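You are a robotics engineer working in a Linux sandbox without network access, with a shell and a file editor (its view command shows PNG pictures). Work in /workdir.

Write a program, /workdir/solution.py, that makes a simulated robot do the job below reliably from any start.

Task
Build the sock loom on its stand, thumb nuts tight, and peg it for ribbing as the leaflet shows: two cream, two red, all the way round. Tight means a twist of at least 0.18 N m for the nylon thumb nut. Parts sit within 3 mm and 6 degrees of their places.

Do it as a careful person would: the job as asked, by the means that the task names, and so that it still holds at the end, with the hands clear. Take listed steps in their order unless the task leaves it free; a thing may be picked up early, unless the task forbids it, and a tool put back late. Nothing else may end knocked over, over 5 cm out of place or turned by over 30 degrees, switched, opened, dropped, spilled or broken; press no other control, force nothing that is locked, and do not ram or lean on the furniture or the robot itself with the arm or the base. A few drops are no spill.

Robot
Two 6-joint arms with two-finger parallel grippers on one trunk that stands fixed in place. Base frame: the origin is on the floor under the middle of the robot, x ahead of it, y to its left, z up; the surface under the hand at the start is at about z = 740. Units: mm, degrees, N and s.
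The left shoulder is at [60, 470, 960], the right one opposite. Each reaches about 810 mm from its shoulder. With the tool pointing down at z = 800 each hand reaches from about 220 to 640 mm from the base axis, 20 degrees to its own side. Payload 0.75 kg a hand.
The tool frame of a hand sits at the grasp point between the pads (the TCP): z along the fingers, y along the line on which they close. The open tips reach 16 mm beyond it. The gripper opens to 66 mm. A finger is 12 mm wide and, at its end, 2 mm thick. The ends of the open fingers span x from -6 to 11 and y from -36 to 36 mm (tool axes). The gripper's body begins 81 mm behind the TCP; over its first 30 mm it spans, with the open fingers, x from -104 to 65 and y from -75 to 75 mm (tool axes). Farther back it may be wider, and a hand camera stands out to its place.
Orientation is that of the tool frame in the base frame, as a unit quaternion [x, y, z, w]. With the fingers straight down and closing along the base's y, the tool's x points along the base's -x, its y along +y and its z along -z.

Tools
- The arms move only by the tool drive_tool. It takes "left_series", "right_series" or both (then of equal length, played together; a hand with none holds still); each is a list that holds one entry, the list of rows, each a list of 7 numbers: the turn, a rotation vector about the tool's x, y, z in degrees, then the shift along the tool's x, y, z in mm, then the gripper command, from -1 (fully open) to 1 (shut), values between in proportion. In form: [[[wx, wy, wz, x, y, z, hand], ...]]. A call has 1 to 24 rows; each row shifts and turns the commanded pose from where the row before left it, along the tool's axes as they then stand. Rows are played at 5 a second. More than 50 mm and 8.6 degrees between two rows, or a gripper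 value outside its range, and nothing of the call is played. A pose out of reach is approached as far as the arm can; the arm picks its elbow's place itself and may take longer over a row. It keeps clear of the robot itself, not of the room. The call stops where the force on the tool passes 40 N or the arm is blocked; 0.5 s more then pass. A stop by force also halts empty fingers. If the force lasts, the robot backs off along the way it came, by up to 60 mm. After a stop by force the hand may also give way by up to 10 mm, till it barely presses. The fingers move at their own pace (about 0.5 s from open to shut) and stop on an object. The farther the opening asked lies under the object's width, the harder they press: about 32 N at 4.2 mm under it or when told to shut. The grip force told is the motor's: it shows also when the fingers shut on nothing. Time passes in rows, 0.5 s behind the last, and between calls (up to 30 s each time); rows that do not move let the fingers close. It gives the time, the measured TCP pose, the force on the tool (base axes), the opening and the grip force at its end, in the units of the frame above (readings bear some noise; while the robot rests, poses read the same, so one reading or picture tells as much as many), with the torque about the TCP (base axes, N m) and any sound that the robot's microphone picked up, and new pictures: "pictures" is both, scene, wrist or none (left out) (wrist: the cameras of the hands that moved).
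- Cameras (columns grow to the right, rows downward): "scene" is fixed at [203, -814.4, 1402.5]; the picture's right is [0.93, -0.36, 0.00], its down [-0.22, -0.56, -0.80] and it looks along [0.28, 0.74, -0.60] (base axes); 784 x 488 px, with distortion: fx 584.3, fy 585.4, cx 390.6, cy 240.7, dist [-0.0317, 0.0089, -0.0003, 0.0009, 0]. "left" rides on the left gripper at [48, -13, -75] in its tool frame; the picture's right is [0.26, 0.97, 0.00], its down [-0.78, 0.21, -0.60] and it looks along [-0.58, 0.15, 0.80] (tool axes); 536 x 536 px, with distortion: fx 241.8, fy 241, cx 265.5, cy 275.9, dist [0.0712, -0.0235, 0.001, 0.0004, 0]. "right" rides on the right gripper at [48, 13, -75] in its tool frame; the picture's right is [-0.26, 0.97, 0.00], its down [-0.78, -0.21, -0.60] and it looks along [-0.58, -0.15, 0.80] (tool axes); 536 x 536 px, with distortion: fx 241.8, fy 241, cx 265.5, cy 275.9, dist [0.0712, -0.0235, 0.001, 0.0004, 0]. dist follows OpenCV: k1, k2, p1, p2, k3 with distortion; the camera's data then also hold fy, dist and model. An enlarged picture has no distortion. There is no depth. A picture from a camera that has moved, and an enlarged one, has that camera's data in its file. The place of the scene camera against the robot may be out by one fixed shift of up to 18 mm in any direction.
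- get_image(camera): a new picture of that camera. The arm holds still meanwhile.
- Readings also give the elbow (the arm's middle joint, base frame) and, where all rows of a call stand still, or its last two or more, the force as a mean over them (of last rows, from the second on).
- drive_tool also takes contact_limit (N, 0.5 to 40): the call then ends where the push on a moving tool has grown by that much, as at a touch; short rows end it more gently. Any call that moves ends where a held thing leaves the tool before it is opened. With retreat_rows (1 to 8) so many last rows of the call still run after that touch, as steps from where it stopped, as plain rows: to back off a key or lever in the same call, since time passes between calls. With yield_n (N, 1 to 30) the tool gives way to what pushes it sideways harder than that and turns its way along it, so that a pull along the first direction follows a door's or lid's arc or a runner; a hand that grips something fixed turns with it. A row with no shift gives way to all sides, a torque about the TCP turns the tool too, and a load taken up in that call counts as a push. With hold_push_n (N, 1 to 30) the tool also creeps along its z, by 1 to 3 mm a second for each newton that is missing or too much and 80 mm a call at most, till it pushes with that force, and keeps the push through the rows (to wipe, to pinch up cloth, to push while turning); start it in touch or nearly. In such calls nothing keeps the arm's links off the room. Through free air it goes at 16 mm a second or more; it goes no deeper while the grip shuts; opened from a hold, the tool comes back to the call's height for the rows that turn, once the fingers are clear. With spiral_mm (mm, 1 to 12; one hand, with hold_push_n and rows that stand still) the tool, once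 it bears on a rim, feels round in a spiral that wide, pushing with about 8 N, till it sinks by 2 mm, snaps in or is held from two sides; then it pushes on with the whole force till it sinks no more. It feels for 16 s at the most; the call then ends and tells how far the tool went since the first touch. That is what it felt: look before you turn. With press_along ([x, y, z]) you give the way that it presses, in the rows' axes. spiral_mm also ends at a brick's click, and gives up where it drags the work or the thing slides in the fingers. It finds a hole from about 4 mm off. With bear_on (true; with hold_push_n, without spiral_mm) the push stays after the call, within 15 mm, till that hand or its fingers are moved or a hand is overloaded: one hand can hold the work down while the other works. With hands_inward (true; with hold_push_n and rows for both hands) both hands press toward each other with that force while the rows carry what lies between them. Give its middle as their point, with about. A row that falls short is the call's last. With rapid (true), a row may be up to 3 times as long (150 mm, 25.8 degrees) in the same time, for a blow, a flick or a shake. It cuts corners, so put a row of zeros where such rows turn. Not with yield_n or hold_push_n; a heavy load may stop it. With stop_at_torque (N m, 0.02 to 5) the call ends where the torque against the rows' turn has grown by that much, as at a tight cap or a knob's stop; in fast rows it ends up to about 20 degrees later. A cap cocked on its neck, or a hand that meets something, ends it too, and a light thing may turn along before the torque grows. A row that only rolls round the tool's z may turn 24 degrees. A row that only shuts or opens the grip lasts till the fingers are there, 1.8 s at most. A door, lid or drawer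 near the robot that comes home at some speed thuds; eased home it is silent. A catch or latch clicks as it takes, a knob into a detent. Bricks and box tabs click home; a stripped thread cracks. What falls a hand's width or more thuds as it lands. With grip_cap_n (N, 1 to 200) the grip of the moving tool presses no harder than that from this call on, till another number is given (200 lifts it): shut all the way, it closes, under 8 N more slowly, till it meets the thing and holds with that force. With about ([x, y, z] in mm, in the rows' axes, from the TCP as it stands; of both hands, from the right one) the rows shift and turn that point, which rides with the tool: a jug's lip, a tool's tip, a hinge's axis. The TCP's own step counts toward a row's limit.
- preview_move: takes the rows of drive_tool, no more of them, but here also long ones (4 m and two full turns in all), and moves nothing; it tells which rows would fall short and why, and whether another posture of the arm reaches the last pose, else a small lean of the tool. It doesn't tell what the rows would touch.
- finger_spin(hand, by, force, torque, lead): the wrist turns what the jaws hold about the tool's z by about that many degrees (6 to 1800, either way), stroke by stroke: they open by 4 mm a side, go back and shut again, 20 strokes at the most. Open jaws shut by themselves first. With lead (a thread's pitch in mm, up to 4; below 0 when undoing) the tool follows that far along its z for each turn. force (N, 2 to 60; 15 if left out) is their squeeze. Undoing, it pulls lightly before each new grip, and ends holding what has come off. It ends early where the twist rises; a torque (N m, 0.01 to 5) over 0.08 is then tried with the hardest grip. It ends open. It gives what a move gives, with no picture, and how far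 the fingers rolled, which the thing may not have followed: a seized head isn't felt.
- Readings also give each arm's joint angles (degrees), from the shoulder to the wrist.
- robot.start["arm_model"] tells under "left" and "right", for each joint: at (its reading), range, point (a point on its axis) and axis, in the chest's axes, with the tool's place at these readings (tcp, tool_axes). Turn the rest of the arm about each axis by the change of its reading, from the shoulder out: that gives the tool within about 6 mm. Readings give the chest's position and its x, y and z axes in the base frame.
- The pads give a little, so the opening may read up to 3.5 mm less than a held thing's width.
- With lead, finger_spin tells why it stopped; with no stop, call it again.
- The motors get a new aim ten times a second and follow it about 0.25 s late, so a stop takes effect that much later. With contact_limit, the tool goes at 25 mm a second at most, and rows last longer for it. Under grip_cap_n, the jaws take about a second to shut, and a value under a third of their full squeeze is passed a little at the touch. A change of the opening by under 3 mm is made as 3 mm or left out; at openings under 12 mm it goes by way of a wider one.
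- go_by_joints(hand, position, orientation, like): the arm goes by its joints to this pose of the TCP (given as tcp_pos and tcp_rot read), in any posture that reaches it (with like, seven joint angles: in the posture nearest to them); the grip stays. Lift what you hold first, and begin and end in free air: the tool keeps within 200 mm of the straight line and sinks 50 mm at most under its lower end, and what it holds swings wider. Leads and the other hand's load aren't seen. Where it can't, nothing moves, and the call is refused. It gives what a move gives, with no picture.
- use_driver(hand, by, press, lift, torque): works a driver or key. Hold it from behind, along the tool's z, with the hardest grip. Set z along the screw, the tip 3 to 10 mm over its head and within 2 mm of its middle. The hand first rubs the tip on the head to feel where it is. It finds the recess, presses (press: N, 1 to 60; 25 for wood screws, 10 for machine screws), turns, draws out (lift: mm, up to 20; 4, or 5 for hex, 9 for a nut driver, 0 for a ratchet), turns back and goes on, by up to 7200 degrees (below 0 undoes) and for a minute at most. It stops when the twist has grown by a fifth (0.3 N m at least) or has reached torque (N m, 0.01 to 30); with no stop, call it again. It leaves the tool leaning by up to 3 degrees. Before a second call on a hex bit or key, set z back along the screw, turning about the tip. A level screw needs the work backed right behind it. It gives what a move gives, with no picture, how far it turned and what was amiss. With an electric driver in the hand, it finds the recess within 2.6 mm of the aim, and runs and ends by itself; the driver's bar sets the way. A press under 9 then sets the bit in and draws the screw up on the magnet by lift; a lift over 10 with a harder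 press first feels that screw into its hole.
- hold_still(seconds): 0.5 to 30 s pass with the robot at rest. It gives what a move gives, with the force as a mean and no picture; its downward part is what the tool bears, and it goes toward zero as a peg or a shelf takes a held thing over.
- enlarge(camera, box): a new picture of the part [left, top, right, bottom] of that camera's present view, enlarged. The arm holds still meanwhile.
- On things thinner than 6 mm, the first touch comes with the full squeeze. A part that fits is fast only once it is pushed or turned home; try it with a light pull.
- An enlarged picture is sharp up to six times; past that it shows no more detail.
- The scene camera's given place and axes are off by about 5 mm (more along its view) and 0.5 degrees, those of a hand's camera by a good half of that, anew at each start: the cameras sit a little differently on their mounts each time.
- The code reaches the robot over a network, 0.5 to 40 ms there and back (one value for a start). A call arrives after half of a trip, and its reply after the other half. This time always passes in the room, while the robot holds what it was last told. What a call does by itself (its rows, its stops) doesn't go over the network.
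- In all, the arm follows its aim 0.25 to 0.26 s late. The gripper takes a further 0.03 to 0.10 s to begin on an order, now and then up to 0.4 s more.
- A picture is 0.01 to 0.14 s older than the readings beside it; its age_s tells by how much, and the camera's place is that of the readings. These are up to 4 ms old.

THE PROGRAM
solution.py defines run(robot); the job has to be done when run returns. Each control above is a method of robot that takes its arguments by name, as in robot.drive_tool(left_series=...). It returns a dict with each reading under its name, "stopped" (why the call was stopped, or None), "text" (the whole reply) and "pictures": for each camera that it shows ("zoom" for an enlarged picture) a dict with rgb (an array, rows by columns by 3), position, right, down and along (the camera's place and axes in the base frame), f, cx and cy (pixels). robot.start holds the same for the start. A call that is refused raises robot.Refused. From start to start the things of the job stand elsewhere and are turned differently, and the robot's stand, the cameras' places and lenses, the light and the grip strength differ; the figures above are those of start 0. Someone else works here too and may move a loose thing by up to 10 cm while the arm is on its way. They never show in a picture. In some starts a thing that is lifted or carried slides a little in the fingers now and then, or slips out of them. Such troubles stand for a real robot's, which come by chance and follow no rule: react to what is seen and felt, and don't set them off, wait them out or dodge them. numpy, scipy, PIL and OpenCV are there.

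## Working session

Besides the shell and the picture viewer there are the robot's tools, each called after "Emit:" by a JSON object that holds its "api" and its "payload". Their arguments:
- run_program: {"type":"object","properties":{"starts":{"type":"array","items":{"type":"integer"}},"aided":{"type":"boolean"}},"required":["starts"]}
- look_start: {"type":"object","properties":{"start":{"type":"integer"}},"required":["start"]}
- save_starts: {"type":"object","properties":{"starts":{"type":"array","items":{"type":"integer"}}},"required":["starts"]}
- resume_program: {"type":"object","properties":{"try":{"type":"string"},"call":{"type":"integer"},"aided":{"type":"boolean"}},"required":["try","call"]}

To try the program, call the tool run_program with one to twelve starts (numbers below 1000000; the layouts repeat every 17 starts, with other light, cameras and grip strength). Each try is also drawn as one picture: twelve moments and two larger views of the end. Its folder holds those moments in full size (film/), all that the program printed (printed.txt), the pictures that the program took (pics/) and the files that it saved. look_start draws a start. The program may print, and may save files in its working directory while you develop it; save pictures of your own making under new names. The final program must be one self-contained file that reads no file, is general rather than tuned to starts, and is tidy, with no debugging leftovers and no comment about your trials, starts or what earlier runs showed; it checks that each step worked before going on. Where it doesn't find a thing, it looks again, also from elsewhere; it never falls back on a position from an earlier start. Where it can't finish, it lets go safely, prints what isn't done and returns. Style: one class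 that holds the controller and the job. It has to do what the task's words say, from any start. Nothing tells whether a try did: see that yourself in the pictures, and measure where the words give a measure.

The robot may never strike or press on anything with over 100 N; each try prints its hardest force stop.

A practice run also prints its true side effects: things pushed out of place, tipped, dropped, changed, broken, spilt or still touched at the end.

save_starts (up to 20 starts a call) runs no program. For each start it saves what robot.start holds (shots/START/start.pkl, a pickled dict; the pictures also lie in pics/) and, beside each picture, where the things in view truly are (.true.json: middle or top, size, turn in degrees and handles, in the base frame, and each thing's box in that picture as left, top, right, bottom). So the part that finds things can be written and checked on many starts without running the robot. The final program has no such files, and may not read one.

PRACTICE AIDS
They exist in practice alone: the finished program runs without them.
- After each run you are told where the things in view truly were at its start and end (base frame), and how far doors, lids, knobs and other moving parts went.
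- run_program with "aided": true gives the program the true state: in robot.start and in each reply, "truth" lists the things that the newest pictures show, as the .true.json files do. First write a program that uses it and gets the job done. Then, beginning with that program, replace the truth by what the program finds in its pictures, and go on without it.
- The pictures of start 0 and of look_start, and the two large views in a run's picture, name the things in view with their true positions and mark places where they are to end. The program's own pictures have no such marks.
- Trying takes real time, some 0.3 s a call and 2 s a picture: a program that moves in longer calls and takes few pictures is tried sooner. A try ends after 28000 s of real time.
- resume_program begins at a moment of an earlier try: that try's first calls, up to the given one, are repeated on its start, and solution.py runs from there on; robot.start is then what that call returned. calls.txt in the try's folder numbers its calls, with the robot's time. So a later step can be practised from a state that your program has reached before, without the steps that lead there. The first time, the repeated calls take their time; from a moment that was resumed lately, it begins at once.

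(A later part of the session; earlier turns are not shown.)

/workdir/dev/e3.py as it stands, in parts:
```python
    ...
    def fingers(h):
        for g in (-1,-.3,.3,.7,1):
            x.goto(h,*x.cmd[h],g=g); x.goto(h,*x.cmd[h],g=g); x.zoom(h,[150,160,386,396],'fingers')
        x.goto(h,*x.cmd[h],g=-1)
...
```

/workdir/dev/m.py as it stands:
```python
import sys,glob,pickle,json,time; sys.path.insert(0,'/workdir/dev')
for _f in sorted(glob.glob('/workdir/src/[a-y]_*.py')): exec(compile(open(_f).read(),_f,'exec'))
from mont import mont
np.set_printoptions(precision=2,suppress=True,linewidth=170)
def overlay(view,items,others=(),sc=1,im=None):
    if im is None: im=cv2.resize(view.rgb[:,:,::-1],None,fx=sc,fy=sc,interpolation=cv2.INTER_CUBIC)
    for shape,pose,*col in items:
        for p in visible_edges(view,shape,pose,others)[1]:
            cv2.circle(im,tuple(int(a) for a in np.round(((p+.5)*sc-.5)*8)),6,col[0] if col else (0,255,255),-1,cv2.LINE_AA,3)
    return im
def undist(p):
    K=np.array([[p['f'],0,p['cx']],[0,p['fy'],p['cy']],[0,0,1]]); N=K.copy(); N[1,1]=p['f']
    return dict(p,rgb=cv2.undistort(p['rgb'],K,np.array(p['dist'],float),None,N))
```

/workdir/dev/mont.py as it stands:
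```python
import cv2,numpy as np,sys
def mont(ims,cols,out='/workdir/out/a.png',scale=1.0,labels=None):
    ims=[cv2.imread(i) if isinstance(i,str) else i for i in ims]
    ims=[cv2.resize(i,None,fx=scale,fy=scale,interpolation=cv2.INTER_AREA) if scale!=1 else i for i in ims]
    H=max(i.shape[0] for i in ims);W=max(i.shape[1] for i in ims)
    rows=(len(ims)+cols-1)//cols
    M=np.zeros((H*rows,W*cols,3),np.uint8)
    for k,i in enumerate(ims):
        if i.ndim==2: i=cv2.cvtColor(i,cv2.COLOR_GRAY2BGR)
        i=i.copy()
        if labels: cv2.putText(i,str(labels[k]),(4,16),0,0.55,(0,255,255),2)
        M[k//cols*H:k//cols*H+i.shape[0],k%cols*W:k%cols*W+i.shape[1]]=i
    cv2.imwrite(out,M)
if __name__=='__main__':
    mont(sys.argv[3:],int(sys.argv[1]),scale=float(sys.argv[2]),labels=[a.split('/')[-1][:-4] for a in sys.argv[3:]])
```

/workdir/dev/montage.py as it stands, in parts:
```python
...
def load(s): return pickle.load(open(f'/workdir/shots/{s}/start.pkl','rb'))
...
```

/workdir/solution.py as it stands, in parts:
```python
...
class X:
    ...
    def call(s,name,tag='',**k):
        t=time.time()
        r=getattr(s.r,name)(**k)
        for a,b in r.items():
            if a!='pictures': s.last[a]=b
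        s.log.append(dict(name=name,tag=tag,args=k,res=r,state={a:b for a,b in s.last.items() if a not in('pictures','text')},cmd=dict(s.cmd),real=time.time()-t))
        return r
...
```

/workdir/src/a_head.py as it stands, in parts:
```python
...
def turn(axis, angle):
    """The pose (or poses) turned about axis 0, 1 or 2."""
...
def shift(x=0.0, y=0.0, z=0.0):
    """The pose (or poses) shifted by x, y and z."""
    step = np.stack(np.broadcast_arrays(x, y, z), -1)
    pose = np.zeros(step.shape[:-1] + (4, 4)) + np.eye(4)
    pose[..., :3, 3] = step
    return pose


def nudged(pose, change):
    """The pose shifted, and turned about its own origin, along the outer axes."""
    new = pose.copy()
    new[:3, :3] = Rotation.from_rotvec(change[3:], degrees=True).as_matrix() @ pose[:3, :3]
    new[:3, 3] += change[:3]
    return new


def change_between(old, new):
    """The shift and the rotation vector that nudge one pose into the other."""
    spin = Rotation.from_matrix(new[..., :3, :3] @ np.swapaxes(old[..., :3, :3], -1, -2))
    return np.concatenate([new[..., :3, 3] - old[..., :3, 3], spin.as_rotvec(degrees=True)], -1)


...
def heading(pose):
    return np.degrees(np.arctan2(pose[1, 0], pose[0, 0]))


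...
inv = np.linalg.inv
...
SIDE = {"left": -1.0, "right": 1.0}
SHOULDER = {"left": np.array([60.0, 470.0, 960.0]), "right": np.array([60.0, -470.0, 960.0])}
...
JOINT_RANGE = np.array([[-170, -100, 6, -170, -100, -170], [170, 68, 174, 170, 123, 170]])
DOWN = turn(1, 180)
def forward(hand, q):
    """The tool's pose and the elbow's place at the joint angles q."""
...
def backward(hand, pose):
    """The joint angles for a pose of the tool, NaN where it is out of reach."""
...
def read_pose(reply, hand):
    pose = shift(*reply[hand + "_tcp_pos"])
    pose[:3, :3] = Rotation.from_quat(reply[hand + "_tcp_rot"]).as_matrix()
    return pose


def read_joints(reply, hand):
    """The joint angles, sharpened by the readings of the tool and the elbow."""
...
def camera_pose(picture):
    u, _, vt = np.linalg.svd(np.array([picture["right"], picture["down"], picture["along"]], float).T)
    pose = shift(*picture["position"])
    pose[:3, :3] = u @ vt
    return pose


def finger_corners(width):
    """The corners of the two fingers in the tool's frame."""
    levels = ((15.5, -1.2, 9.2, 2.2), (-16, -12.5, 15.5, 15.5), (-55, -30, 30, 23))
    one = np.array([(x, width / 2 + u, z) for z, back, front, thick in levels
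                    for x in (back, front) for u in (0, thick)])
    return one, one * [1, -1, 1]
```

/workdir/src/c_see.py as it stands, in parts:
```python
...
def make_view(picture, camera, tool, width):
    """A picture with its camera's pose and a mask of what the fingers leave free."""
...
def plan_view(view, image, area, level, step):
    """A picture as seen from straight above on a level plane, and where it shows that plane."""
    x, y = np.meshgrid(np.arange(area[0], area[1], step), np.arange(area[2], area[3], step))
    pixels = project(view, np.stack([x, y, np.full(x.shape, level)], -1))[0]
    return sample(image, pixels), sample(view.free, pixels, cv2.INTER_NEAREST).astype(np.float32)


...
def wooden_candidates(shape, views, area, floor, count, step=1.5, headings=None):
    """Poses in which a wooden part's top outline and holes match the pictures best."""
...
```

View /workdir/out/a.png

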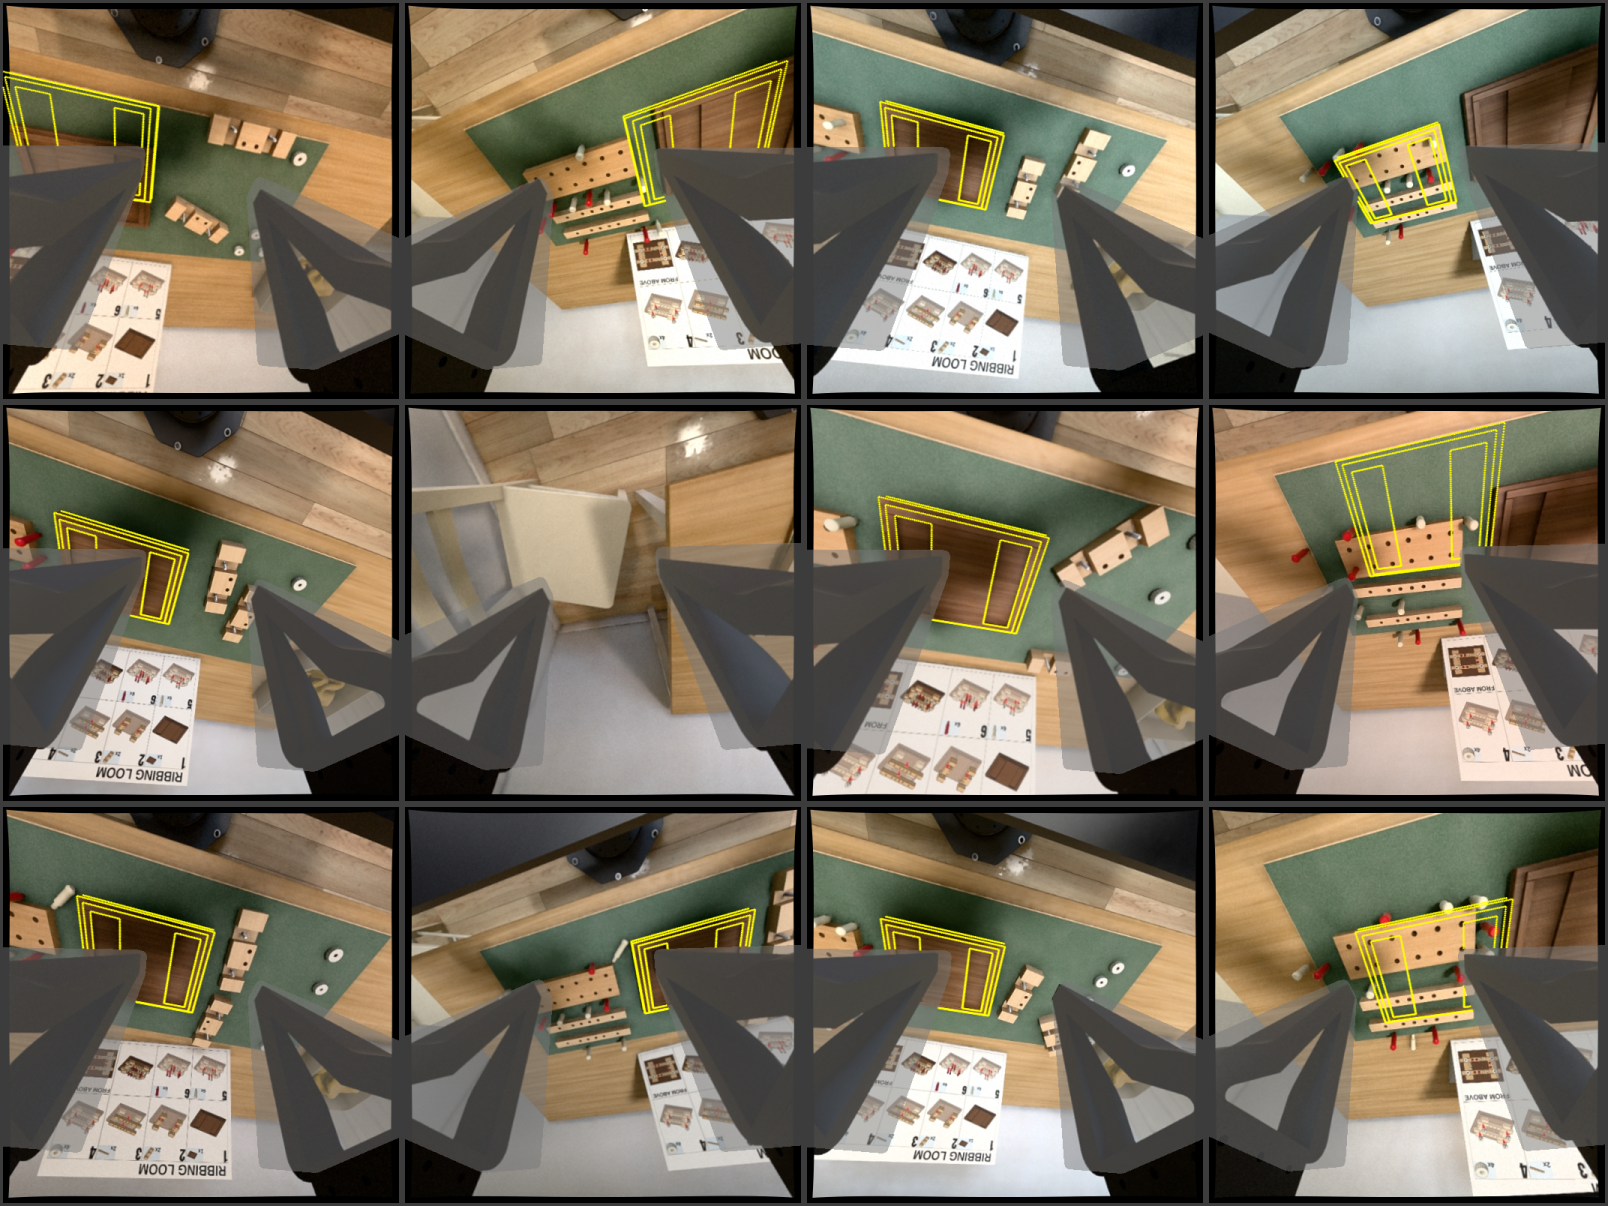

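```bash
cd /workdir; python3 - <<'E'
s=open('src/a_head.py').read()
s=s.replace("(-16, -12.5, 15.5, 15.5), (-55, -30, 30, 23))","(-16, -12.5, 15.5, 15.5), (-55, -30, 30, 23), (-80, -30, 15, 23))")
open('src/a_head.py','w').write(s)
E
cat > src/k_class.py <<'E'
# ---------------------------------------------------------------- the robot and the job

OPEN = 66.0
WHOLE_VIEW, TOP_HALVES = (70, 0, 466, 396), ((0, 0, 290, 290), (246, 0, 536, 290))
CALIBRATION_LOOKS = ((0, 20, 0, 340), (0, 20, 70, 290), (50, 30, 0, 280), (0, 40, 0, 320),
                     (-50, 30, 0, 280), (0, 20, -70, 290), (0, 15, 0, 190))


class LoomBuilder:
    def __init__(self, robot):
        self.robot = robot
        self.readings = robot.start
        self.aim = {hand: read_pose(robot.start, hand) for hand in SIDE}
        self.mount = {hand: inv(self.aim[hand]) @ camera_pose(robot.start["pictures"][hand]) for hand in SIDE}
        self.offset = {hand: np.zeros(6) for hand in SIDE}
        self.opening = {hand: OPEN for hand in SIDE}
        self.stand = None

    # ------------------------------------------------------------ moving

    def joints(self, hand):
        """The true joint angles."""
        return read_joints(self.readings, hand) + self.offset[hand]

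    def tool(self, hand):
        """The true pose of the tool."""
        return forward(hand, self.joints(hand))[0]

    def aimed(self, hand):
        """The true joint angles that the motors aim at."""
        return backward(hand, self.aim[hand]) + self.offset[hand]

    def play(self, hand, path, **options):
        """Drives the joints through the path, a row for each step; gives why it stopped, if it did."""
        rows, last = [], self.aim[hand]
        for pose in forward(hand, np.array(path) - self.offset[hand])[0]:
            step = change_between(np.eye(4), inv(last) @ pose)
            rows.append(([*step[3:].tolist(), *step[:3].tolist(), 1 - self.opening[hand] / 33], pose))
            last = pose
        for first in range(0, len(rows), 24):
            batch = rows[first:first + 24]
            self.readings = self.robot.drive_tool(**{hand + "_series": [[row for row, _ in batch]]}, **options)
            self.aim[hand] = batch[-1][1]
            if self.readings["stopped"]:
                self.aim[hand] = read_pose(self.readings, hand)
                return self.readings["stopped"]
        return None

    def glide(self, hand, stops, pace=42.0):
        """Moves by the joints through the stops, gently at both ends, at up to pace mm a row."""
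        stops = np.array([self.aimed(hand), *stops])
        fine = np.vstack([np.linspace(a, b, 20, endpoint=False) for a, b in zip(stops, stops[1:])] + [stops[-1]])
        poses = forward(hand, fine)[0]
        steps = change_between(poses[:-1], poses[1:])
        cost = np.maximum(np.linalg.norm(steps[:, :3], axis=1) / pace, np.linalg.norm(steps[:, 3:], axis=1) / 7.5)
        done = np.r_[0, np.cumsum(cost + 1e-9)]
        count = int(np.ceil(done[-1])) + 1
        stride = np.minimum(np.minimum(np.arange(count), np.arange(count)[::-1]) + 1, 2)
        marks = np.cumsum(stride) / stride.sum() * done[-1]
        return self.play(hand, np.transpose([np.interp(marks, done, joint) for joint in fine.T]))

    def park(self, hand):
        side = SIDE[hand]
        self.glide(hand, [backward(hand, shift(330, -430 * side, 1010) @ turn(2, 10 * side) @ DOWN)])

    # ------------------------------------------------------------ looking

    def look(self, hand, box):
        picture = self.robot.enlarge(camera=hand, box=[int(edge) for edge in box])["pictures"]["zoom"]
        tool = self.tool(hand)
        view = make_view(picture, tool @ self.mount[hand], tool, self.readings[hand + "_width"])
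        view.hand, view.motors = hand, read_joints(self.readings, hand)
        return view

    def face(self, hand, spot, bearing, tilt, roll, distance):
        """Brings the camera to that distance from the spot, which it then sees clear of the fingers."""
        for more in range(0, 40, 3):
            pose = (shift(*spot) @ turn(2, bearing) @ turn(1, -tilt - more) @ DOWN @ turn(2, roll)
                    @ shift(*(np.array([0, 0, -distance]) - self.mount[hand][:3, 3])))
            q = backward(hand, pose)
            if np.all((q > JOINT_RANGE[0] + [0, 0, 25, 0, 0, 0]) & (q < JOINT_RANGE[1])):
                self.glide(hand, [q])
                return True
        return False

    def find_stand(self, view, area):
        candidates = wooden_candidates(STAND, [view], area, MAT, 8, step=3, headings=np.arange(-45, 46, 3.0))
        fits = [fit(STAND, pose, [view], [20, 20, 10, 3, 3, 5], reaches=(14, 10, 7, 5, 3, 2, 1.2))
                for pose, _ in candidates]
        best = max(fits, key=lambda result: result.share * (result.count > 250))
        return best.pose if best.share > 0.75 and best.count > 250 else None

    def calibrate(self):
        """Finds the stand and, from views of it, the errors of the joints and of the cameras' mounts."""
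        sightings, place = [], None
        for hand, side in SIDE.items():
            self.park(hand)
        for hand, side in SIDE.items():
            for x, y in ((435, 20), (500, 20), (370, 20), (435, 150), (435, -110)):
                if place is None and self.face(hand, (x, y, MAT), 0, 10, -15 * side, 400):
                    place = self.find_stand(self.look(hand, (0, 0, 536, 536)), (200, 700, -300, 340))
            if place is None:
                self.park(hand)
                continue
            x, y, _ = place[:3, 3]
            outward = np.degrees(np.arctan2(y - SHOULDER[hand][1], x - SHOULDER[hand][0]))
            for swing, tilt, roll, distance in CALIBRATION_LOOKS:
                if self.face(hand, (x, y, MAT + 20), outward + swing, tilt, roll, distance):
                    view = self.look(hand, WHOLE_VIEW)
                    pose = self.find_stand(view, (x - 190, x + 190, y - 210, y + 210))
                    if pose is not None:
                        sightings.append((hand, view.motors, inv(view.camera) @ pose))
            self.park(hand)
        self.solve_calibration(sightings, shift(x, y, MAT) @ turn(2, heading(place)))

    def solve_calibration(self, sightings, place):
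        arm_doubt = [1.5, 1.5, 1.5, 3, 2, 5, 3, 3, 3, 0.4, 0.4, 0.4]
        doubt = np.array(arm_doubt * 2 + [50, 50, 1, 0.01, 0.01, 10])
        first = {"left": 0, "right": 12}

        def misses(x):
            stand = nudged(place, x[24:])
            seen = [forward(hand, q + x[first[hand]:][:6])[0] @ nudged(self.mount[hand], x[first[hand] + 6:][:6]) @ pose
                    for hand, q, pose in sightings]
            return np.r_[(change_between(stand, np.array(seen)) / [0.6, 0.6, 0.6, 0.2, 0.2, 0.15]).ravel(), x / doubt]

        rough = least_squares(misses, np.zeros(30), loss="soft_l1")
        x = least_squares(misses, rough.x, loss="cauchy", f_scale=2).x
        self.residual = misses(x)[:-30].reshape(-1, 6) * [0.6, 0.6, 0.6, 0.2, 0.2, 0.15]
        self.calib = x
        for hand, i in first.items():
            self.offset[hand], self.mount[hand] = x[i:i + 6], nudged(self.mount[hand], x[i + 6:i + 12])
        self.stand = SimpleNamespace(shape=STAND, pose=nudged(place, x[24:]))

    def survey_views(self, hand):
        """Pictures of the hand's half of the table from several places."""
        side, views = SIDE[hand], []
        x, y, _ = self.stand.pose[:3, 3]
        for ahead, aside, tilt in ((-130, 400, 0), (-20, 400, 5), (80, 400, 15), (170, 400, 25),
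                                   (170, 130, 25), (80, 130, 15), (-20, 130, 5), (-130, 130, 0)):
            if self.face(hand, (x + ahead, y - side * aside, MAT), 0, tilt, -15 * side, 330):
                views += [self.look(hand, box) for box in TOP_HALVES]
        return views

E
cat > src/z_dev.py <<'E'
import pickle, time
np.set_printoptions(precision=2,suppress=True,linewidth=170)
class Spy:
    def __init__(s,robot): s._r=robot; s.start=robot.start; s.Refused=robot.Refused; s.log=[]; s.truth={}; s._note(robot.start); s.n=0
    def _note(s,r):
        if r.get('truth'): s.lasttruth=r['truth']
    def __getattr__(s,name):
        f=getattr(s._r,name)
        def g(**k):
            r=f(**k); s.n+=1; s._note(r)
            s.log.append(dict(name=name,args=k,res={a:b for a,b in r.items() if a!='pictures'})); return r
        return g
LOG=open('log.txt','w')
def say(*a): print(*a,file=LOG,flush=True)
def slim(v): return SimpleNamespace(**{k:a for k,a in vars(v).items() if k not in('tone',)})
class Dev(LoomBuilder):
    def __init__(s,robot):
        super().__init__(Spy(robot)); s.views=[]
    def look(s,hand,box):
        v=super().look(hand,box); v.truth=s.robot.log[-1]['res'].get('truth'); v.n=s.robot.n; s.views.append(slim(v)); return v
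    def play(s,hand,path,**o):
        r=super().play(hand,path,**o)
        if r: say('STOP',s.robot.n,hand,r)
        return r
    def dump(s,name='dump.pkl'):
        pickle.dump({k:a for k,a in vars(s).items() if k!='robot'}|dict(log=s.robot.log),open(name,'wb'))
E
cat > dev/x1.py <<'E'
def run(robot):
    b=Dev(robot)
    try:
        b.calibrate(); say(b.calib); say(b.residual); say(b.stand.pose); say('t',b.readings['time'])
        b.nsurvey=len(b.views)
        for h in SIDE: b.survey_views(h); b.park(h)
        say('t',b.readings['time'])
    finally: b.dump()
E
cat > dev/mk.sh <<'E'
#!/bin/sh
cd /workdir; cat src/[a-y]_*.py src/z_dev.py "$@" > solution.py; python3 -c "import ast;ast.parse(open('/workdir/solution.py').read())"
E
chmod +x dev/mk.sh; dev/mk.sh dev/x1.py; python3 - <<'E'
import pickle
L=pickle.load(open('/workdir/runs/006_start10/log.pkl','rb'))['log']
print([ (l['name'],l['args'].get('pictures'),list(l['res'].get('pictures',{}))) for l in L[:4]])
E
```

```text
[('drive_tool', 'none', []), ('drive_tool', 'none', []), ('get_image', None, ['right']), ('drive_tool', 'none', [])]
```

Emit:
{"api": "run_program", "payload": {"starts": [0,8,10,16], "aided": true}}

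```text
start 0: the program ran to its end; ended at 95 s after 84 calls; force stops 0; side effects: none; picture: runs/008_start0/film.png
truly, at the start (base frame, mm): loom cross bar middle [337.0, 250.0, 768.0], turned 179.0 degrees; loom cross bar middle [539.0, 195.0, 768.0], turned -26.0 degrees; loom rail middle [565.0, -305.0, 759.0], turned -90.0 degrees; loom rail middle [625.0, -305.0, 759.0], turned -90.0 degrees; knit peg middle [419.0, -282.0, 775.0], turned -128.0 degrees; knit peg middle [524.0, -344.0, 775.0], turned 154.0 degrees; purl peg middle [674.0, -375.0, 775.0], turned 180.0 degrees; purl peg middle [459.0, -442.0, 775.0], turned 81.0 degrees; knit peg middle [520.0, -191.0, 775.0], turned -63.0 degrees; knit peg middle [520.0, -452.0, 775.0], turned 54.0 degrees; purl peg middle [525.0, -397.0, 775.0], turned -128.0 degrees; purl peg middle [564.0, -448.0, 775.0], turned 131.0 degrees; knit peg middle [529.0, -268.0, 775.0], turned -111.0 degrees; knit peg middle [660.0, -176.0, 775.0], turned 178.0 degrees; purl peg middle [520.0, -305.0, 775.0], turned -61.0 degrees; purl peg middle [673.0, -211.0, 775.0], turned 171.0 degrees
truly, at the end (base frame, mm): loom cross bar middle [337.0, 250.0, 768.0], turned 179.0 degrees; loom cross bar middle [539.0, 195.0, 768.0], turned -26.0 degrees; loom rail middle [565.0, -305.0, 759.0], turned -90.0 degrees; loom rail middle [625.0, -305.0, 759.0], turned -90.0 degrees; knit peg middle [419.0, -282.0, 775.0], turned -128.0 degrees; knit peg middle [524.0, -344.0, 775.0], turned 154.0 degrees; purl peg middle [674.0, -375.0, 775.0], turned 180.0 degrees; purl peg middle [459.0, -442.0, 775.0], turned 81.0 degrees; knit peg middle [520.0, -191.0, 775.0], turned -63.0 degrees; knit peg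 middle [520.0, -452.0, 775.0], turned 54.0 degrees; purl peg middle [525.0, -397.0, 775.0], turned -128.0 degrees; purl peg middle [564.0, -448.0, 775.0], turned 131.0 degrees; knit peg middle [529.0, -268.0, 775.0], turned -111.0 degrees; knit peg middle [660.0, -176.0, 775.0], turned 178.0 degrees; purl peg middle [520.0, -305.0, 775.0], turned -61.0 degrees; purl peg middle [673.0, -211.0, 775.0], turned 171.0 degrees

start 8: the program ran to its end; ended at 93 s after 84 calls; force stops 0; side effects: none; picture: runs/008_start8/film.png
truly, at the start (base frame, mm): loom cross bar middle [411.0, 287.0, 768.0], turned -96.0 degrees; loom cross bar middle [450.0, 395.0, 768.0], turned -90.0 degrees; loom rail middle [515.0, -155.0, 759.0], turned -90.0 degrees; loom rail middle [575.0, -155.0, 759.0], turned -90.0 degrees; knit peg middle [612.0, -205.0, 775.0], turned -91.0 degrees; knit peg middle [612.0, -146.0, 775.0], turned -27.0 degrees; purl peg middle [471.0, -120.0, 775.0], turned 106.0 degrees; purl peg middle [371.0, -166.0, 775.0], turned 91.0 degrees; knit peg middle [340.0, -213.0, 755.0], turned 83.0 degrees; knit peg middle [476.0, -213.0, 775.0], turned -25.0 degrees; purl peg middle [456.0, -321.0, 775.0], turned -172.0 degrees; purl peg middle [396.0, -137.0, 781.0], turned -178.0 degrees; knit peg middle [407.0, -27.0, 775.0], turned 101.0 degrees; knit peg middle [381.0, -356.0, 746.0], turned 168.0 degrees; purl peg middle [477.0, -283.0, 775.0], turned -46.0 degrees; purl peg middle [420.0, -286.0, 775.0], turned 157.0 degrees
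truly, at the end (base frame, mm): loom cross bar middle [411.0, 287.0, 768.0], turned -96.0 degrees; loom cross bar middle [450.0, 395.0, 768.0], turned -90.0 degrees; loom rail middle [515.0, -155.0, 759.0], turned -90.0 degrees; loom rail middle [575.0, -155.0, 759.0], turned -90.0 degrees; purl peg middle [471.0, -120.0, 775.0], turned 106.0 degrees; purl peg middle [371.0, -166.0, 775.0], turned 91.0 degrees; knit peg middle [340.0, -213.0, 755.0], turned 83.0 degrees; knit peg middle [476.0, -213.0, 775.0], turned -25.0 degrees; purl peg middle [456.0, -321.0, 775.0], turned -172.0 degrees; purl peg middle [396.0, -137.0, 781.0], turned -178.0 degrees; knit peg middle [407.0, -27.0, 775.0], turned 101.0 degrees; knit peg middle [381.0, -356.0, 746.0], turned 168.0 degrees; purl peg middle [477.0, -283.0, 775.0], turned -46.0 degrees; purl peg middle [420.0, -286.0, 775.0], turned 157.0 degrees; nylon thumb nut middle [344.0, 464.0, 757.0], turned 64.0 degrees; nylon thumb nut middle [572.0, 461.0, 757.0], turned 12.0 degrees

start 10: the program ran to its end; ended at 95 s after 84 calls; force stops 0; side effects: none; picture: runs/008_start10/film.png
truly, at the start (base frame, mm): loom cross bar middle [450.0, 210.0, 768.0], turned -90.0 degrees; loom cross bar middle [336.0, 290.0, 768.0], turned -97.0 degrees; loom rail middle [515.0, -255.0, 759.0], turned -90.0 degrees; loom rail middle [622.0, -317.0, 759.0], turned -120.0 degrees; knit peg middle [617.0, -127.0, 775.0], turned 92.0 degrees; knit peg middle [475.0, -423.0, 775.0], turned -16.0 degrees; purl peg middle [407.0, -386.0, 775.0], turned -161.0 degrees; purl peg middle [459.0, -149.0, 775.0], turned -81.0 degrees; knit peg middle [380.0, -441.0, 766.0], turned -17.0 degrees; knit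 peg middle [551.0, -187.0, 775.0], turned -58.0 degrees; purl peg middle [435.0, -201.0, 781.0], turned -179.0 degrees; purl peg middle [479.0, -185.0, 775.0], turned 96.0 degrees; knit peg middle [477.0, -353.0, 775.0], turned -64.0 degrees; knit peg middle [465.0, -241.0, 775.0], turned 167.0 degrees; purl peg middle [561.0, -149.0, 775.0], turned -135.0 degrees; purl peg middle [587.0, -183.0, 775.0], turned 53.0 degrees
truly, at the end (base frame, mm): loom cross bar middle [450.0, 210.0, 768.0], turned -90.0 degrees; loom cross bar middle [336.0, 290.0, 768.0], turned -97.0 degrees; loom rail middle [515.0, -255.0, 759.0], turned -90.0 degrees; loom rail middle [622.0, -317.0, 759.0], turned -120.0 degrees; knit peg middle [475.0, -423.0, 775.0], turned -16.0 degrees; purl peg middle [407.0, -386.0, 775.0], turned -161.0 degrees; knit peg middle [380.0, -441.0, 766.0], turned -17.0 degrees; knit peg middle [477.0, -353.0, 775.0], turned -64.0 degrees; purl peg middle [561.0, -149.0, 775.0], turned -135.0 degrees; nylon thumb nut middle [497.0, 419.0, 757.0], turned 127.0 degrees; nylon thumb nut middle [641.0, 386.0, 752.0], turned -87.0 degrees; nylon thumb nut middle [554.0, 445.0, 757.0], turned -93.0 degrees; nylon thumb nut middle [508.0, 364.0, 757.0], turned -24.0 degrees; peg holder middle [415.0, -255.0, 759.0], turned -90.0 degrees

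start 16: the program ran to its end; ended at 93 s after 84 calls; force stops 0; side effects: none; picture: runs/008_start16/film.png
truly, at the start (base frame, mm): loom cross bar middle [463.0, 80.0, 768.0], turned 95.0 degrees; loom cross bar middle [340.0, 177.0, 768.0], turned 76.0 degrees; loom rail middle [465.0, -355.0, 759.0], turned -90.0 degrees; loom rail middle [522.0, -244.0, 759.0], turned 81.0 degrees; knit peg middle [555.0, -427.0, 775.0], turned 11.0 degrees; knit peg middle [320.0, -293.0, 775.0], turned 81.0 degrees; purl peg middle [428.0, -337.0, 775.0], turned -24.0 degrees; purl peg middle [331.0, -492.0, 775.0], turned 167.0 degrees; knit peg middle [414.0, -301.0, 775.0], turned 34.0 degrees; knit peg middle [363.0, -523.0, 775.0], turned 122.0 degrees; purl peg middle [435.0, -557.0, 746.0], turned 10.0 degrees; purl peg middle [419.0, -243.0, 775.0], turned 80.0 degrees; knit peg middle [428.0, -380.0, 775.0], turned 74.0 degrees; knit peg middle [378.0, -491.0, 775.0], turned -175.0 degrees; purl peg middle [445.0, -490.0, 775.0], turned -1.0 degrees; purl peg middle [420.0, -442.0, 775.0], turned -107.0 degrees
truly, at the end (base frame, mm): loom cross bar middle [463.0, 80.0, 768.0], turned 95.0 degrees; loom cross bar middle [340.0, 177.0, 768.0], turned 76.0 degrees; loom rail middle [465.0, -355.0, 759.0], turned -90.0 degrees; loom rail middle [522.0, -244.0, 759.0], turned 81.0 degrees; knit peg middle [555.0, -427.0, 775.0], turned 11.0 degrees; knit peg middle [320.0, -293.0, 775.0], turned 81.0 degrees; purl peg middle [428.0, -337.0, 775.0], turned -24.0 degrees; purl peg middle [331.0, -492.0, 775.0], turned 167.0 degrees; knit peg middle [414.0, -301.0, 775.0], turned 34.0 degrees; knit peg middle [363.0, -523.0,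 775.0], turned 122.0 degrees; purl peg middle [435.0, -557.0, 746.0], turned 10.0 degrees; purl peg middle [419.0, -243.0, 775.0], turned 80.0 degrees; knit peg middle [428.0, -380.0, 775.0], turned 74.0 degrees; knit peg middle [378.0, -491.0, 775.0], turned -175.0 degrees; purl peg middle [445.0, -490.0, 775.0], turned -1.0 degrees; purl peg middle [420.0, -442.0, 775.0], turned -107.0 degrees
```

```bash
cd /workdir; cat runs/008_start0/log.txt; for s in 8 10 16; do head -2 runs/008_start$s/log.txt; tail -6 runs/008_start$s/log.txt | head -2; done; ls -la runs/008_start0 | head -20; cat >> dev/m.py <<'E'
def load(path):
    D=SimpleNamespace(**pickle.load(open(f'/workdir/runs/{path}/dump.pkl','rb')))
    for v in D.views: v.tone=cv2.GaussianBlur(np.log(v.rgb.astype(np.float32)+25),(0,0),0.8)
    return D
def alltruth(D):
    out={}
    for l in D.log:
        for t in l['res'].get('truth') or []: out[(t['name'],tuple(t['centre']))]=t
    return list(out.values())
E
cat > dev/b6.py <<'E'
exec(open('/workdir/dev/m.py').read())
ims=[]
for s in (0,8,10,16):
    D=load(f'008_start{s}'); V=D.views[D.nsurvey:]
    area=(200,850,-650,700); st=[];
    for v in V:
        im,ok=plan_view(v,v.rgb,area,MAT+10,1.0); im=im.astype('f4'); im[ok==0]=np.nan; st.append(im.astype('f2'))
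    st=np.array(st); cnt=(~np.isnan(st[...,0])).sum(0)
    M=np.nan_to_num(np.nanmean(st.astype('f4'),0)).astype('u1')
    ims.append(M.transpose(1,0,2)[::-1,::-1,::-1].copy())
    print([(t['name'],t['centre'],t['size'],t['yaw'],t['tilt']) for t in alltruth(D) if 'peg' not in t['name'][-3:] and 'loom r' not in t['name'] and 'bar' not in t['name']])
mont(ims,2,scale=.72)
E
python3 dev/b6.py 2>&1 | grep -v Warn
```

```text
[ -1.66  -1.34   0.06   0.03   4.24  -4.71   8.64  -3.61  -6.12   1.27   0.52   0.06   2.13   0.73  -1.44  -3.08  -0.65   6.94  -2.58   1.6    0.51   0.33  -0.13  -0.
 -25.14  30.6   -0.41   0.     0.    -2.28]
[[  0.76   0.19  -0.19  -0.32   0.19  -0.47]
 [ -0.6   10.18  -0.23  -0.36  -0.31   0.34]
 [ -4.52   0.43  15.89  -0.13  -0.09  -0.05]
 [ 13.46 -15.5  -15.73   0.87  -1.86  -0.18]
 [ -0.03  -0.49  19.46   0.25   0.21   0.16]
 [ 11.01  -0.03   0.24  -3.45   3.09  -3.26]
 [  0.05  -0.42  -0.87  -0.06  -0.12  -0.11]
 [  0.27   0.12  -0.38   0.09   0.72  -0.03]
 [ -0.04  -0.02   1.28   0.09   0.06   0.09]
 [ -5.88   0.13   4.88   1.37  -1.71   0.61]]
[[  1.    -0.     0.   483.7 ]
 [  0.     1.    -0.   -21.69]
 [ -0.     0.     1.   748.59]
 [  0.     0.     0.     1.  ]]
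t 64.9
t 95.0
[ -0.91  -0.5    0.66   1.46   2.19   0.74  -3.36  -1.65   2.19  -0.17  -0.12   0.03   1.4    0.    -0.06  -2.51   0.23   2.34   2.18  -0.42  -1.41  -0.01   0.03   0.03
 -15.6   17.84  -0.52   0.    -0.     1.64]
[[  1.    -0.01  -0.   428.53]
 [  0.01   1.    -0.   122.78]
[ -0.95  -0.14  -0.22   3.57   0.81  -0.38  -3.88  -0.07   4.29  -0.35  -0.25   0.01  -0.25  -0.03  -0.02  -0.59   1.63   1.45  -0.04  -1.52  -0.2   -0.05   0.11   0.03
 -26.64 -10.02  -0.01   0.    -0.    -0.7 ]
[[  1.     0.    -0.   433.63]
 [ -0.     1.    -0.    16.02]
[ 0.    0.19 -0.07 -1.84 -0.46  0.54  3.85 -1.86 -0.88 -0.32 -0.28  0.01  0.59  1.46 -2.19 -1.5  -0.24 -0.21 -2.02  0.43 -3.53 -0.24  0.16 -0.02 14.83  4.21 -0.73  0.
  0.    0.91]
[[  1.    -0.01   0.   392.49]
 [  0.01   1.    -0.   -75.85]
total 54640
drwxr-xr-x  4 agent agent     4096 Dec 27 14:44 .
drwxr-xr-x 17 agent agent     4096 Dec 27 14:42 ..
-rw-r--r--  1 agent agent     1608 Jan  1  1970 calls.txt
-rw-r--r--  1 agent agent 54383742 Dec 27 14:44 dump.pkl
drwxr-xr-x  2 agent agent     4096 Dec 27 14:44 film
-rw-r--r--  1 agent agent  1507771 Jan  1  1970 film.png
-rw-r--r--  1 agent agent      801 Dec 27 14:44 log.txt
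drwxr-xr-x  2 agent agent     4096 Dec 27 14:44 pics
-rw-r--r--  1 agent agent        0 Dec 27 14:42 printed.txt
-rw-r--r--  1 agent agent    27653 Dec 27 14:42 solution.py
  M=np.nan_to_num(np.nanmean(st.astype('f4'),0)).astype('u1')
[]
[]
[]
[]
```

View /workdir/out/a.png

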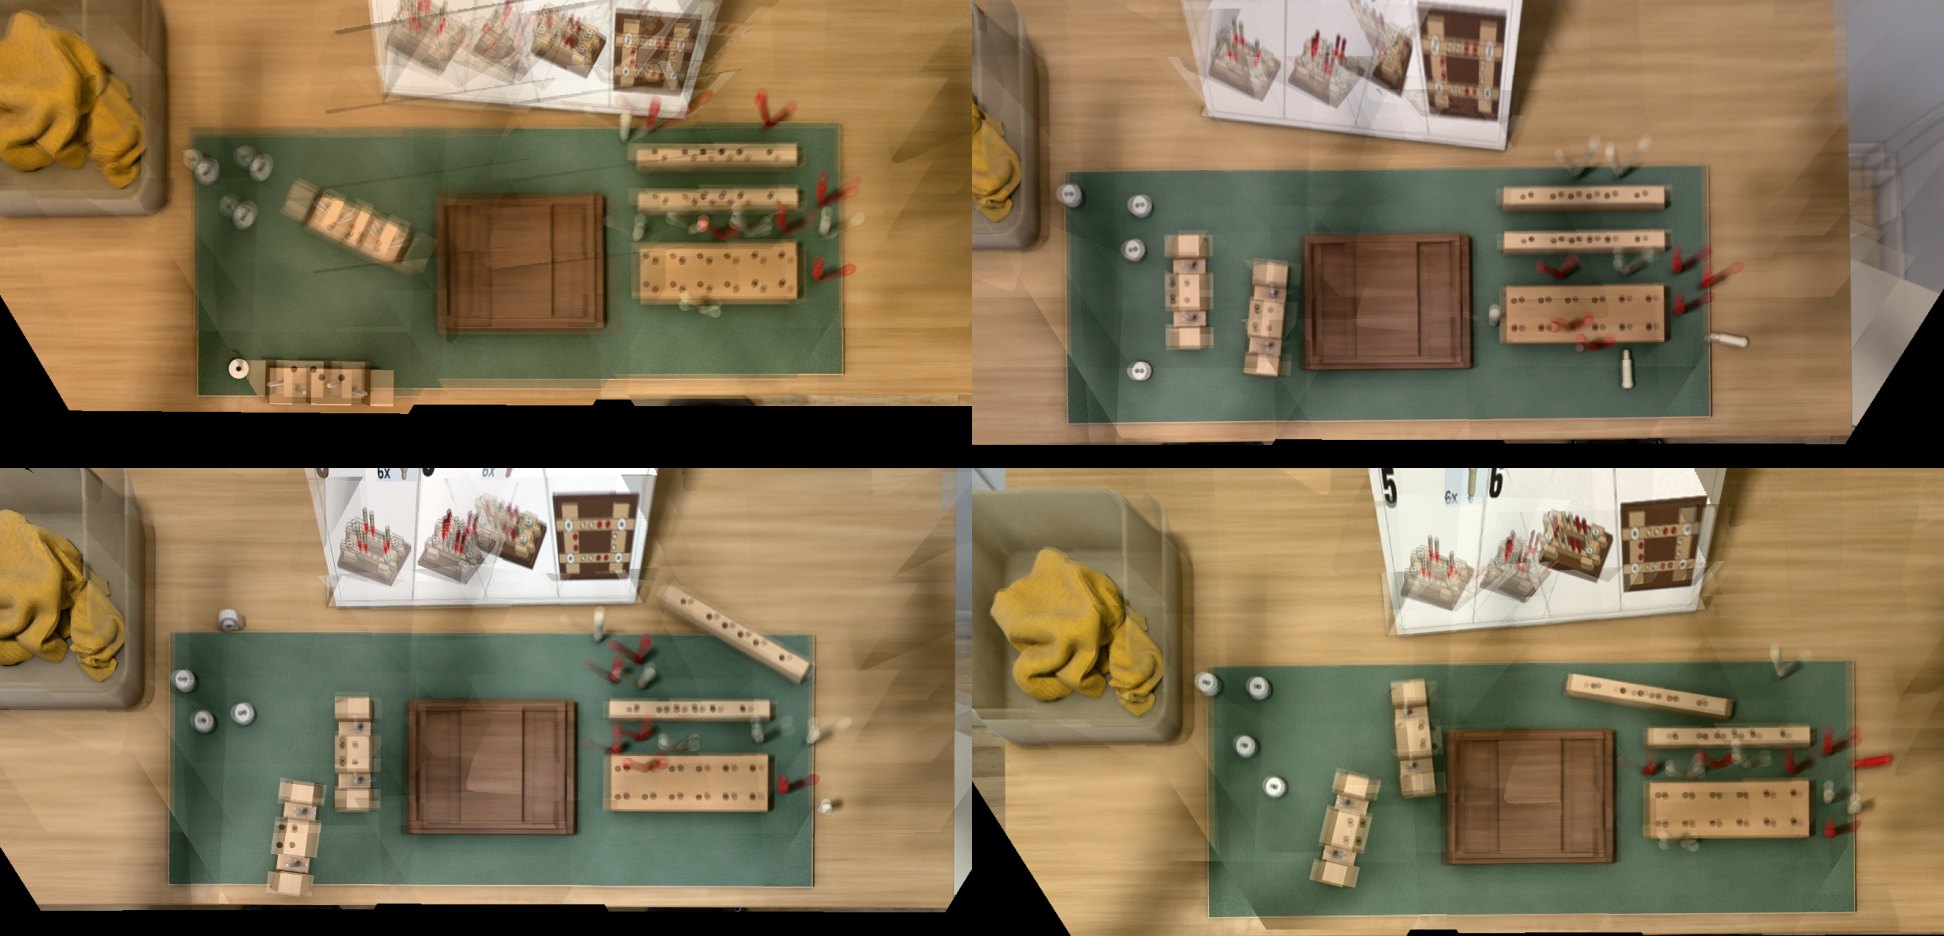

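```bash
cd /workdir; cat > dev/b7.py <<'E'
exec(open('/workdir/dev/m.py').read())
D=load('008_start0'); print([type(l['res'].get('truth')) for l in D.log[:8]], [len(l['res'].get('truth') or []) for l in D.log]); print(set(t['name'] for t in alltruth(D)))
b=LoomBuilder.__new__(LoomBuilder); ims=[]
for v in D.views[:D.nsurvey]:
    C=wooden_candidates(STAND,[v],(300,700,-240,200),MAT,8,step=3,headings=np.arange(-45,46,3.))
    F=[fit(STAND,c,[v],[20,20,10,3,3,5],reaches=(14,10,7,5,3,2,1.2)) for c,_ in C]; f=max(F,key=lambda f:f.share)
    print([round(float(c[1]),2) for c in C],[round(float(f.share),2) for f in F],f.count,f.pose[:3,3])
    ims.append(overlay(v,[(STAND,f.pose)]))
mont(ims,5,scale=.72)
E
python3 dev/b7.py
```

```text
[<class 'list'>, <class 'list'>, <class 'list'>, <class 'list'>, <class 'list'>, <class 'list'>, <class 'list'>, <class 'list'>] [16, 16, 16, 16, 16, 16, 16, 16, 16, 16, 16, 16, 16, 16, 16, 16, 16, 16, 16, 16, 16, 16, 16, 16, 16, 16, 16, 16, 16, 16, 16, 16, 16, 16, 16, 16, 16, 16, 16, 16, 16, 16, 16, 16, 16, 16, 16, 16, 16, 16, 16, 16, 16, 16, 16, 16, 16, 16, 16, 16, 16, 16, 16, 16, 16, 16, 16, 16, 16, 16, 16, 16, 16, 16, 16, 16, 16, 16, 16, 16, 16, 16, 16, 16]
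{'purl peg', 'knit peg', 'loom cross bar', 'loom rail'}
[0.34, 0.34, 0.32, 0.32, 0.3, 0.29, 0.27, 0.27] [0.73, 0.73, 0.63, 0.75, 0.61, 0.64, 0.83, 0.76] 734 [504.39 -55.18 759.68]
[0.35, 0.32, 0.3, 0.28, 0.27, 0.26, 0.26, 0.24] [0.6, 0.7, 0.8, 0.68, 0.6, 0.62, 0.65, 0.68] 589 [505.71 -63.41 743.72]
[0.28, 0.27, 0.25, 0.25, 0.24, 0.24, 0.24, 0.24] [0.59, 0.59, 0.57, 0.77, 0.68, 0.74, 0.67, 0.73] 515 [484.94 -64.18 738.92]
[0.3, 0.28, 0.26, 0.26, 0.25, 0.22, 0.22, 0.21] [0.52, 0.52, 0.78, 0.53, 0.48, 0.78, 0.66, 0.46] 405 [489.1  -51.38 752.7 ]
[0.36, 0.35, 0.33, 0.3, 0.29, 0.29, 0.29, 0.29] [0.58, 0.68, 0.64, 0.57, 0.76, 0.71, 0.6, 0.52] 661 [514.74 -74.82 739.01]
[0.37, 0.36, 0.35, 0.33, 0.33, 0.32, 0.31, 0.31] [0.76, 0.78, 0.6, 0.65, 0.67, 0.67, 0.69, 0.58] 487 [497.36 -50.48 743.92]
[0.31, 0.28, 0.27, 0.25, 0.24, 0.24, 0.23, 0.23] [0.88, 0.62, 0.69, 0.64, 0.63, 0.69, 0.65, 0.51] 560 [497.05 -44.68 756.93]
[0.26, 0.23, 0.21, 0.21, 0.21, 0.21, 0.19, 0.19] [0.64, 0.61, 0.6, 0.62, 0.49, 0.52, 0.48, 0.59] 272 [487.21 -46.44 757.  ]
[0.31, 0.29, 0.28, 0.27, 0.27, 0.26, 0.26, 0.25] [0.48, 0.92, 0.51, 0.5, 0.56, 0.54, 0.51, 0.47] 559 [470.39 -39.93 744.06]
[0.29, 0.27, 0.27, 0.24, 0.23, 0.23, 0.23, 0.22] [0.91, 0.91, 0.7, 0.56, 0.54, 0.56, 0.61, 0.5] 480 [469.29 -35.4  745.84]
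[0.4, 0.37, 0.34, 0.32, 0.31, 0.31, 0.3, 0.29] [0.64, 0.55, 0.45, 0.44, 0.61, 0.58, 0.4, 0.42] 418 [482.8  -40.2  756.22]
[0.28, 0.28, 0.28, 0.28, 0.27, 0.27, 0.26, 0.26] [0.5, 0.51, 0.49, 0.48, 0.63, 0.48, 0.49, 0.5] 338 [477.73 -71.98 747.42]
[0.29, 0.28, 0.27, 0.27, 0.25, 0.24, 0.24, 0.23] [0.51, 0.49, 0.49, 0.5, 0.46, 0.43, 0.48, 0.84] 424 [463.5  -47.77 743.05]
[0.29, 0.28, 0.25, 0.23, 0.23, 0.23, 0.23, 0.22] [0.54, 0.56, 0.66, 0.91, 0.45, 0.36, 0.43, 0.48] 550 [480.83 -40.11 743.29]
[0.21, 0.19, 0.19, 0.19, 0.17, 0.17, 0.17, 0.17] [0.53, 0.43, 0.44, 0.72, 0.43, 0.42, 0.43, 0.41] 292 [479.02 -59.77 750.16]
```

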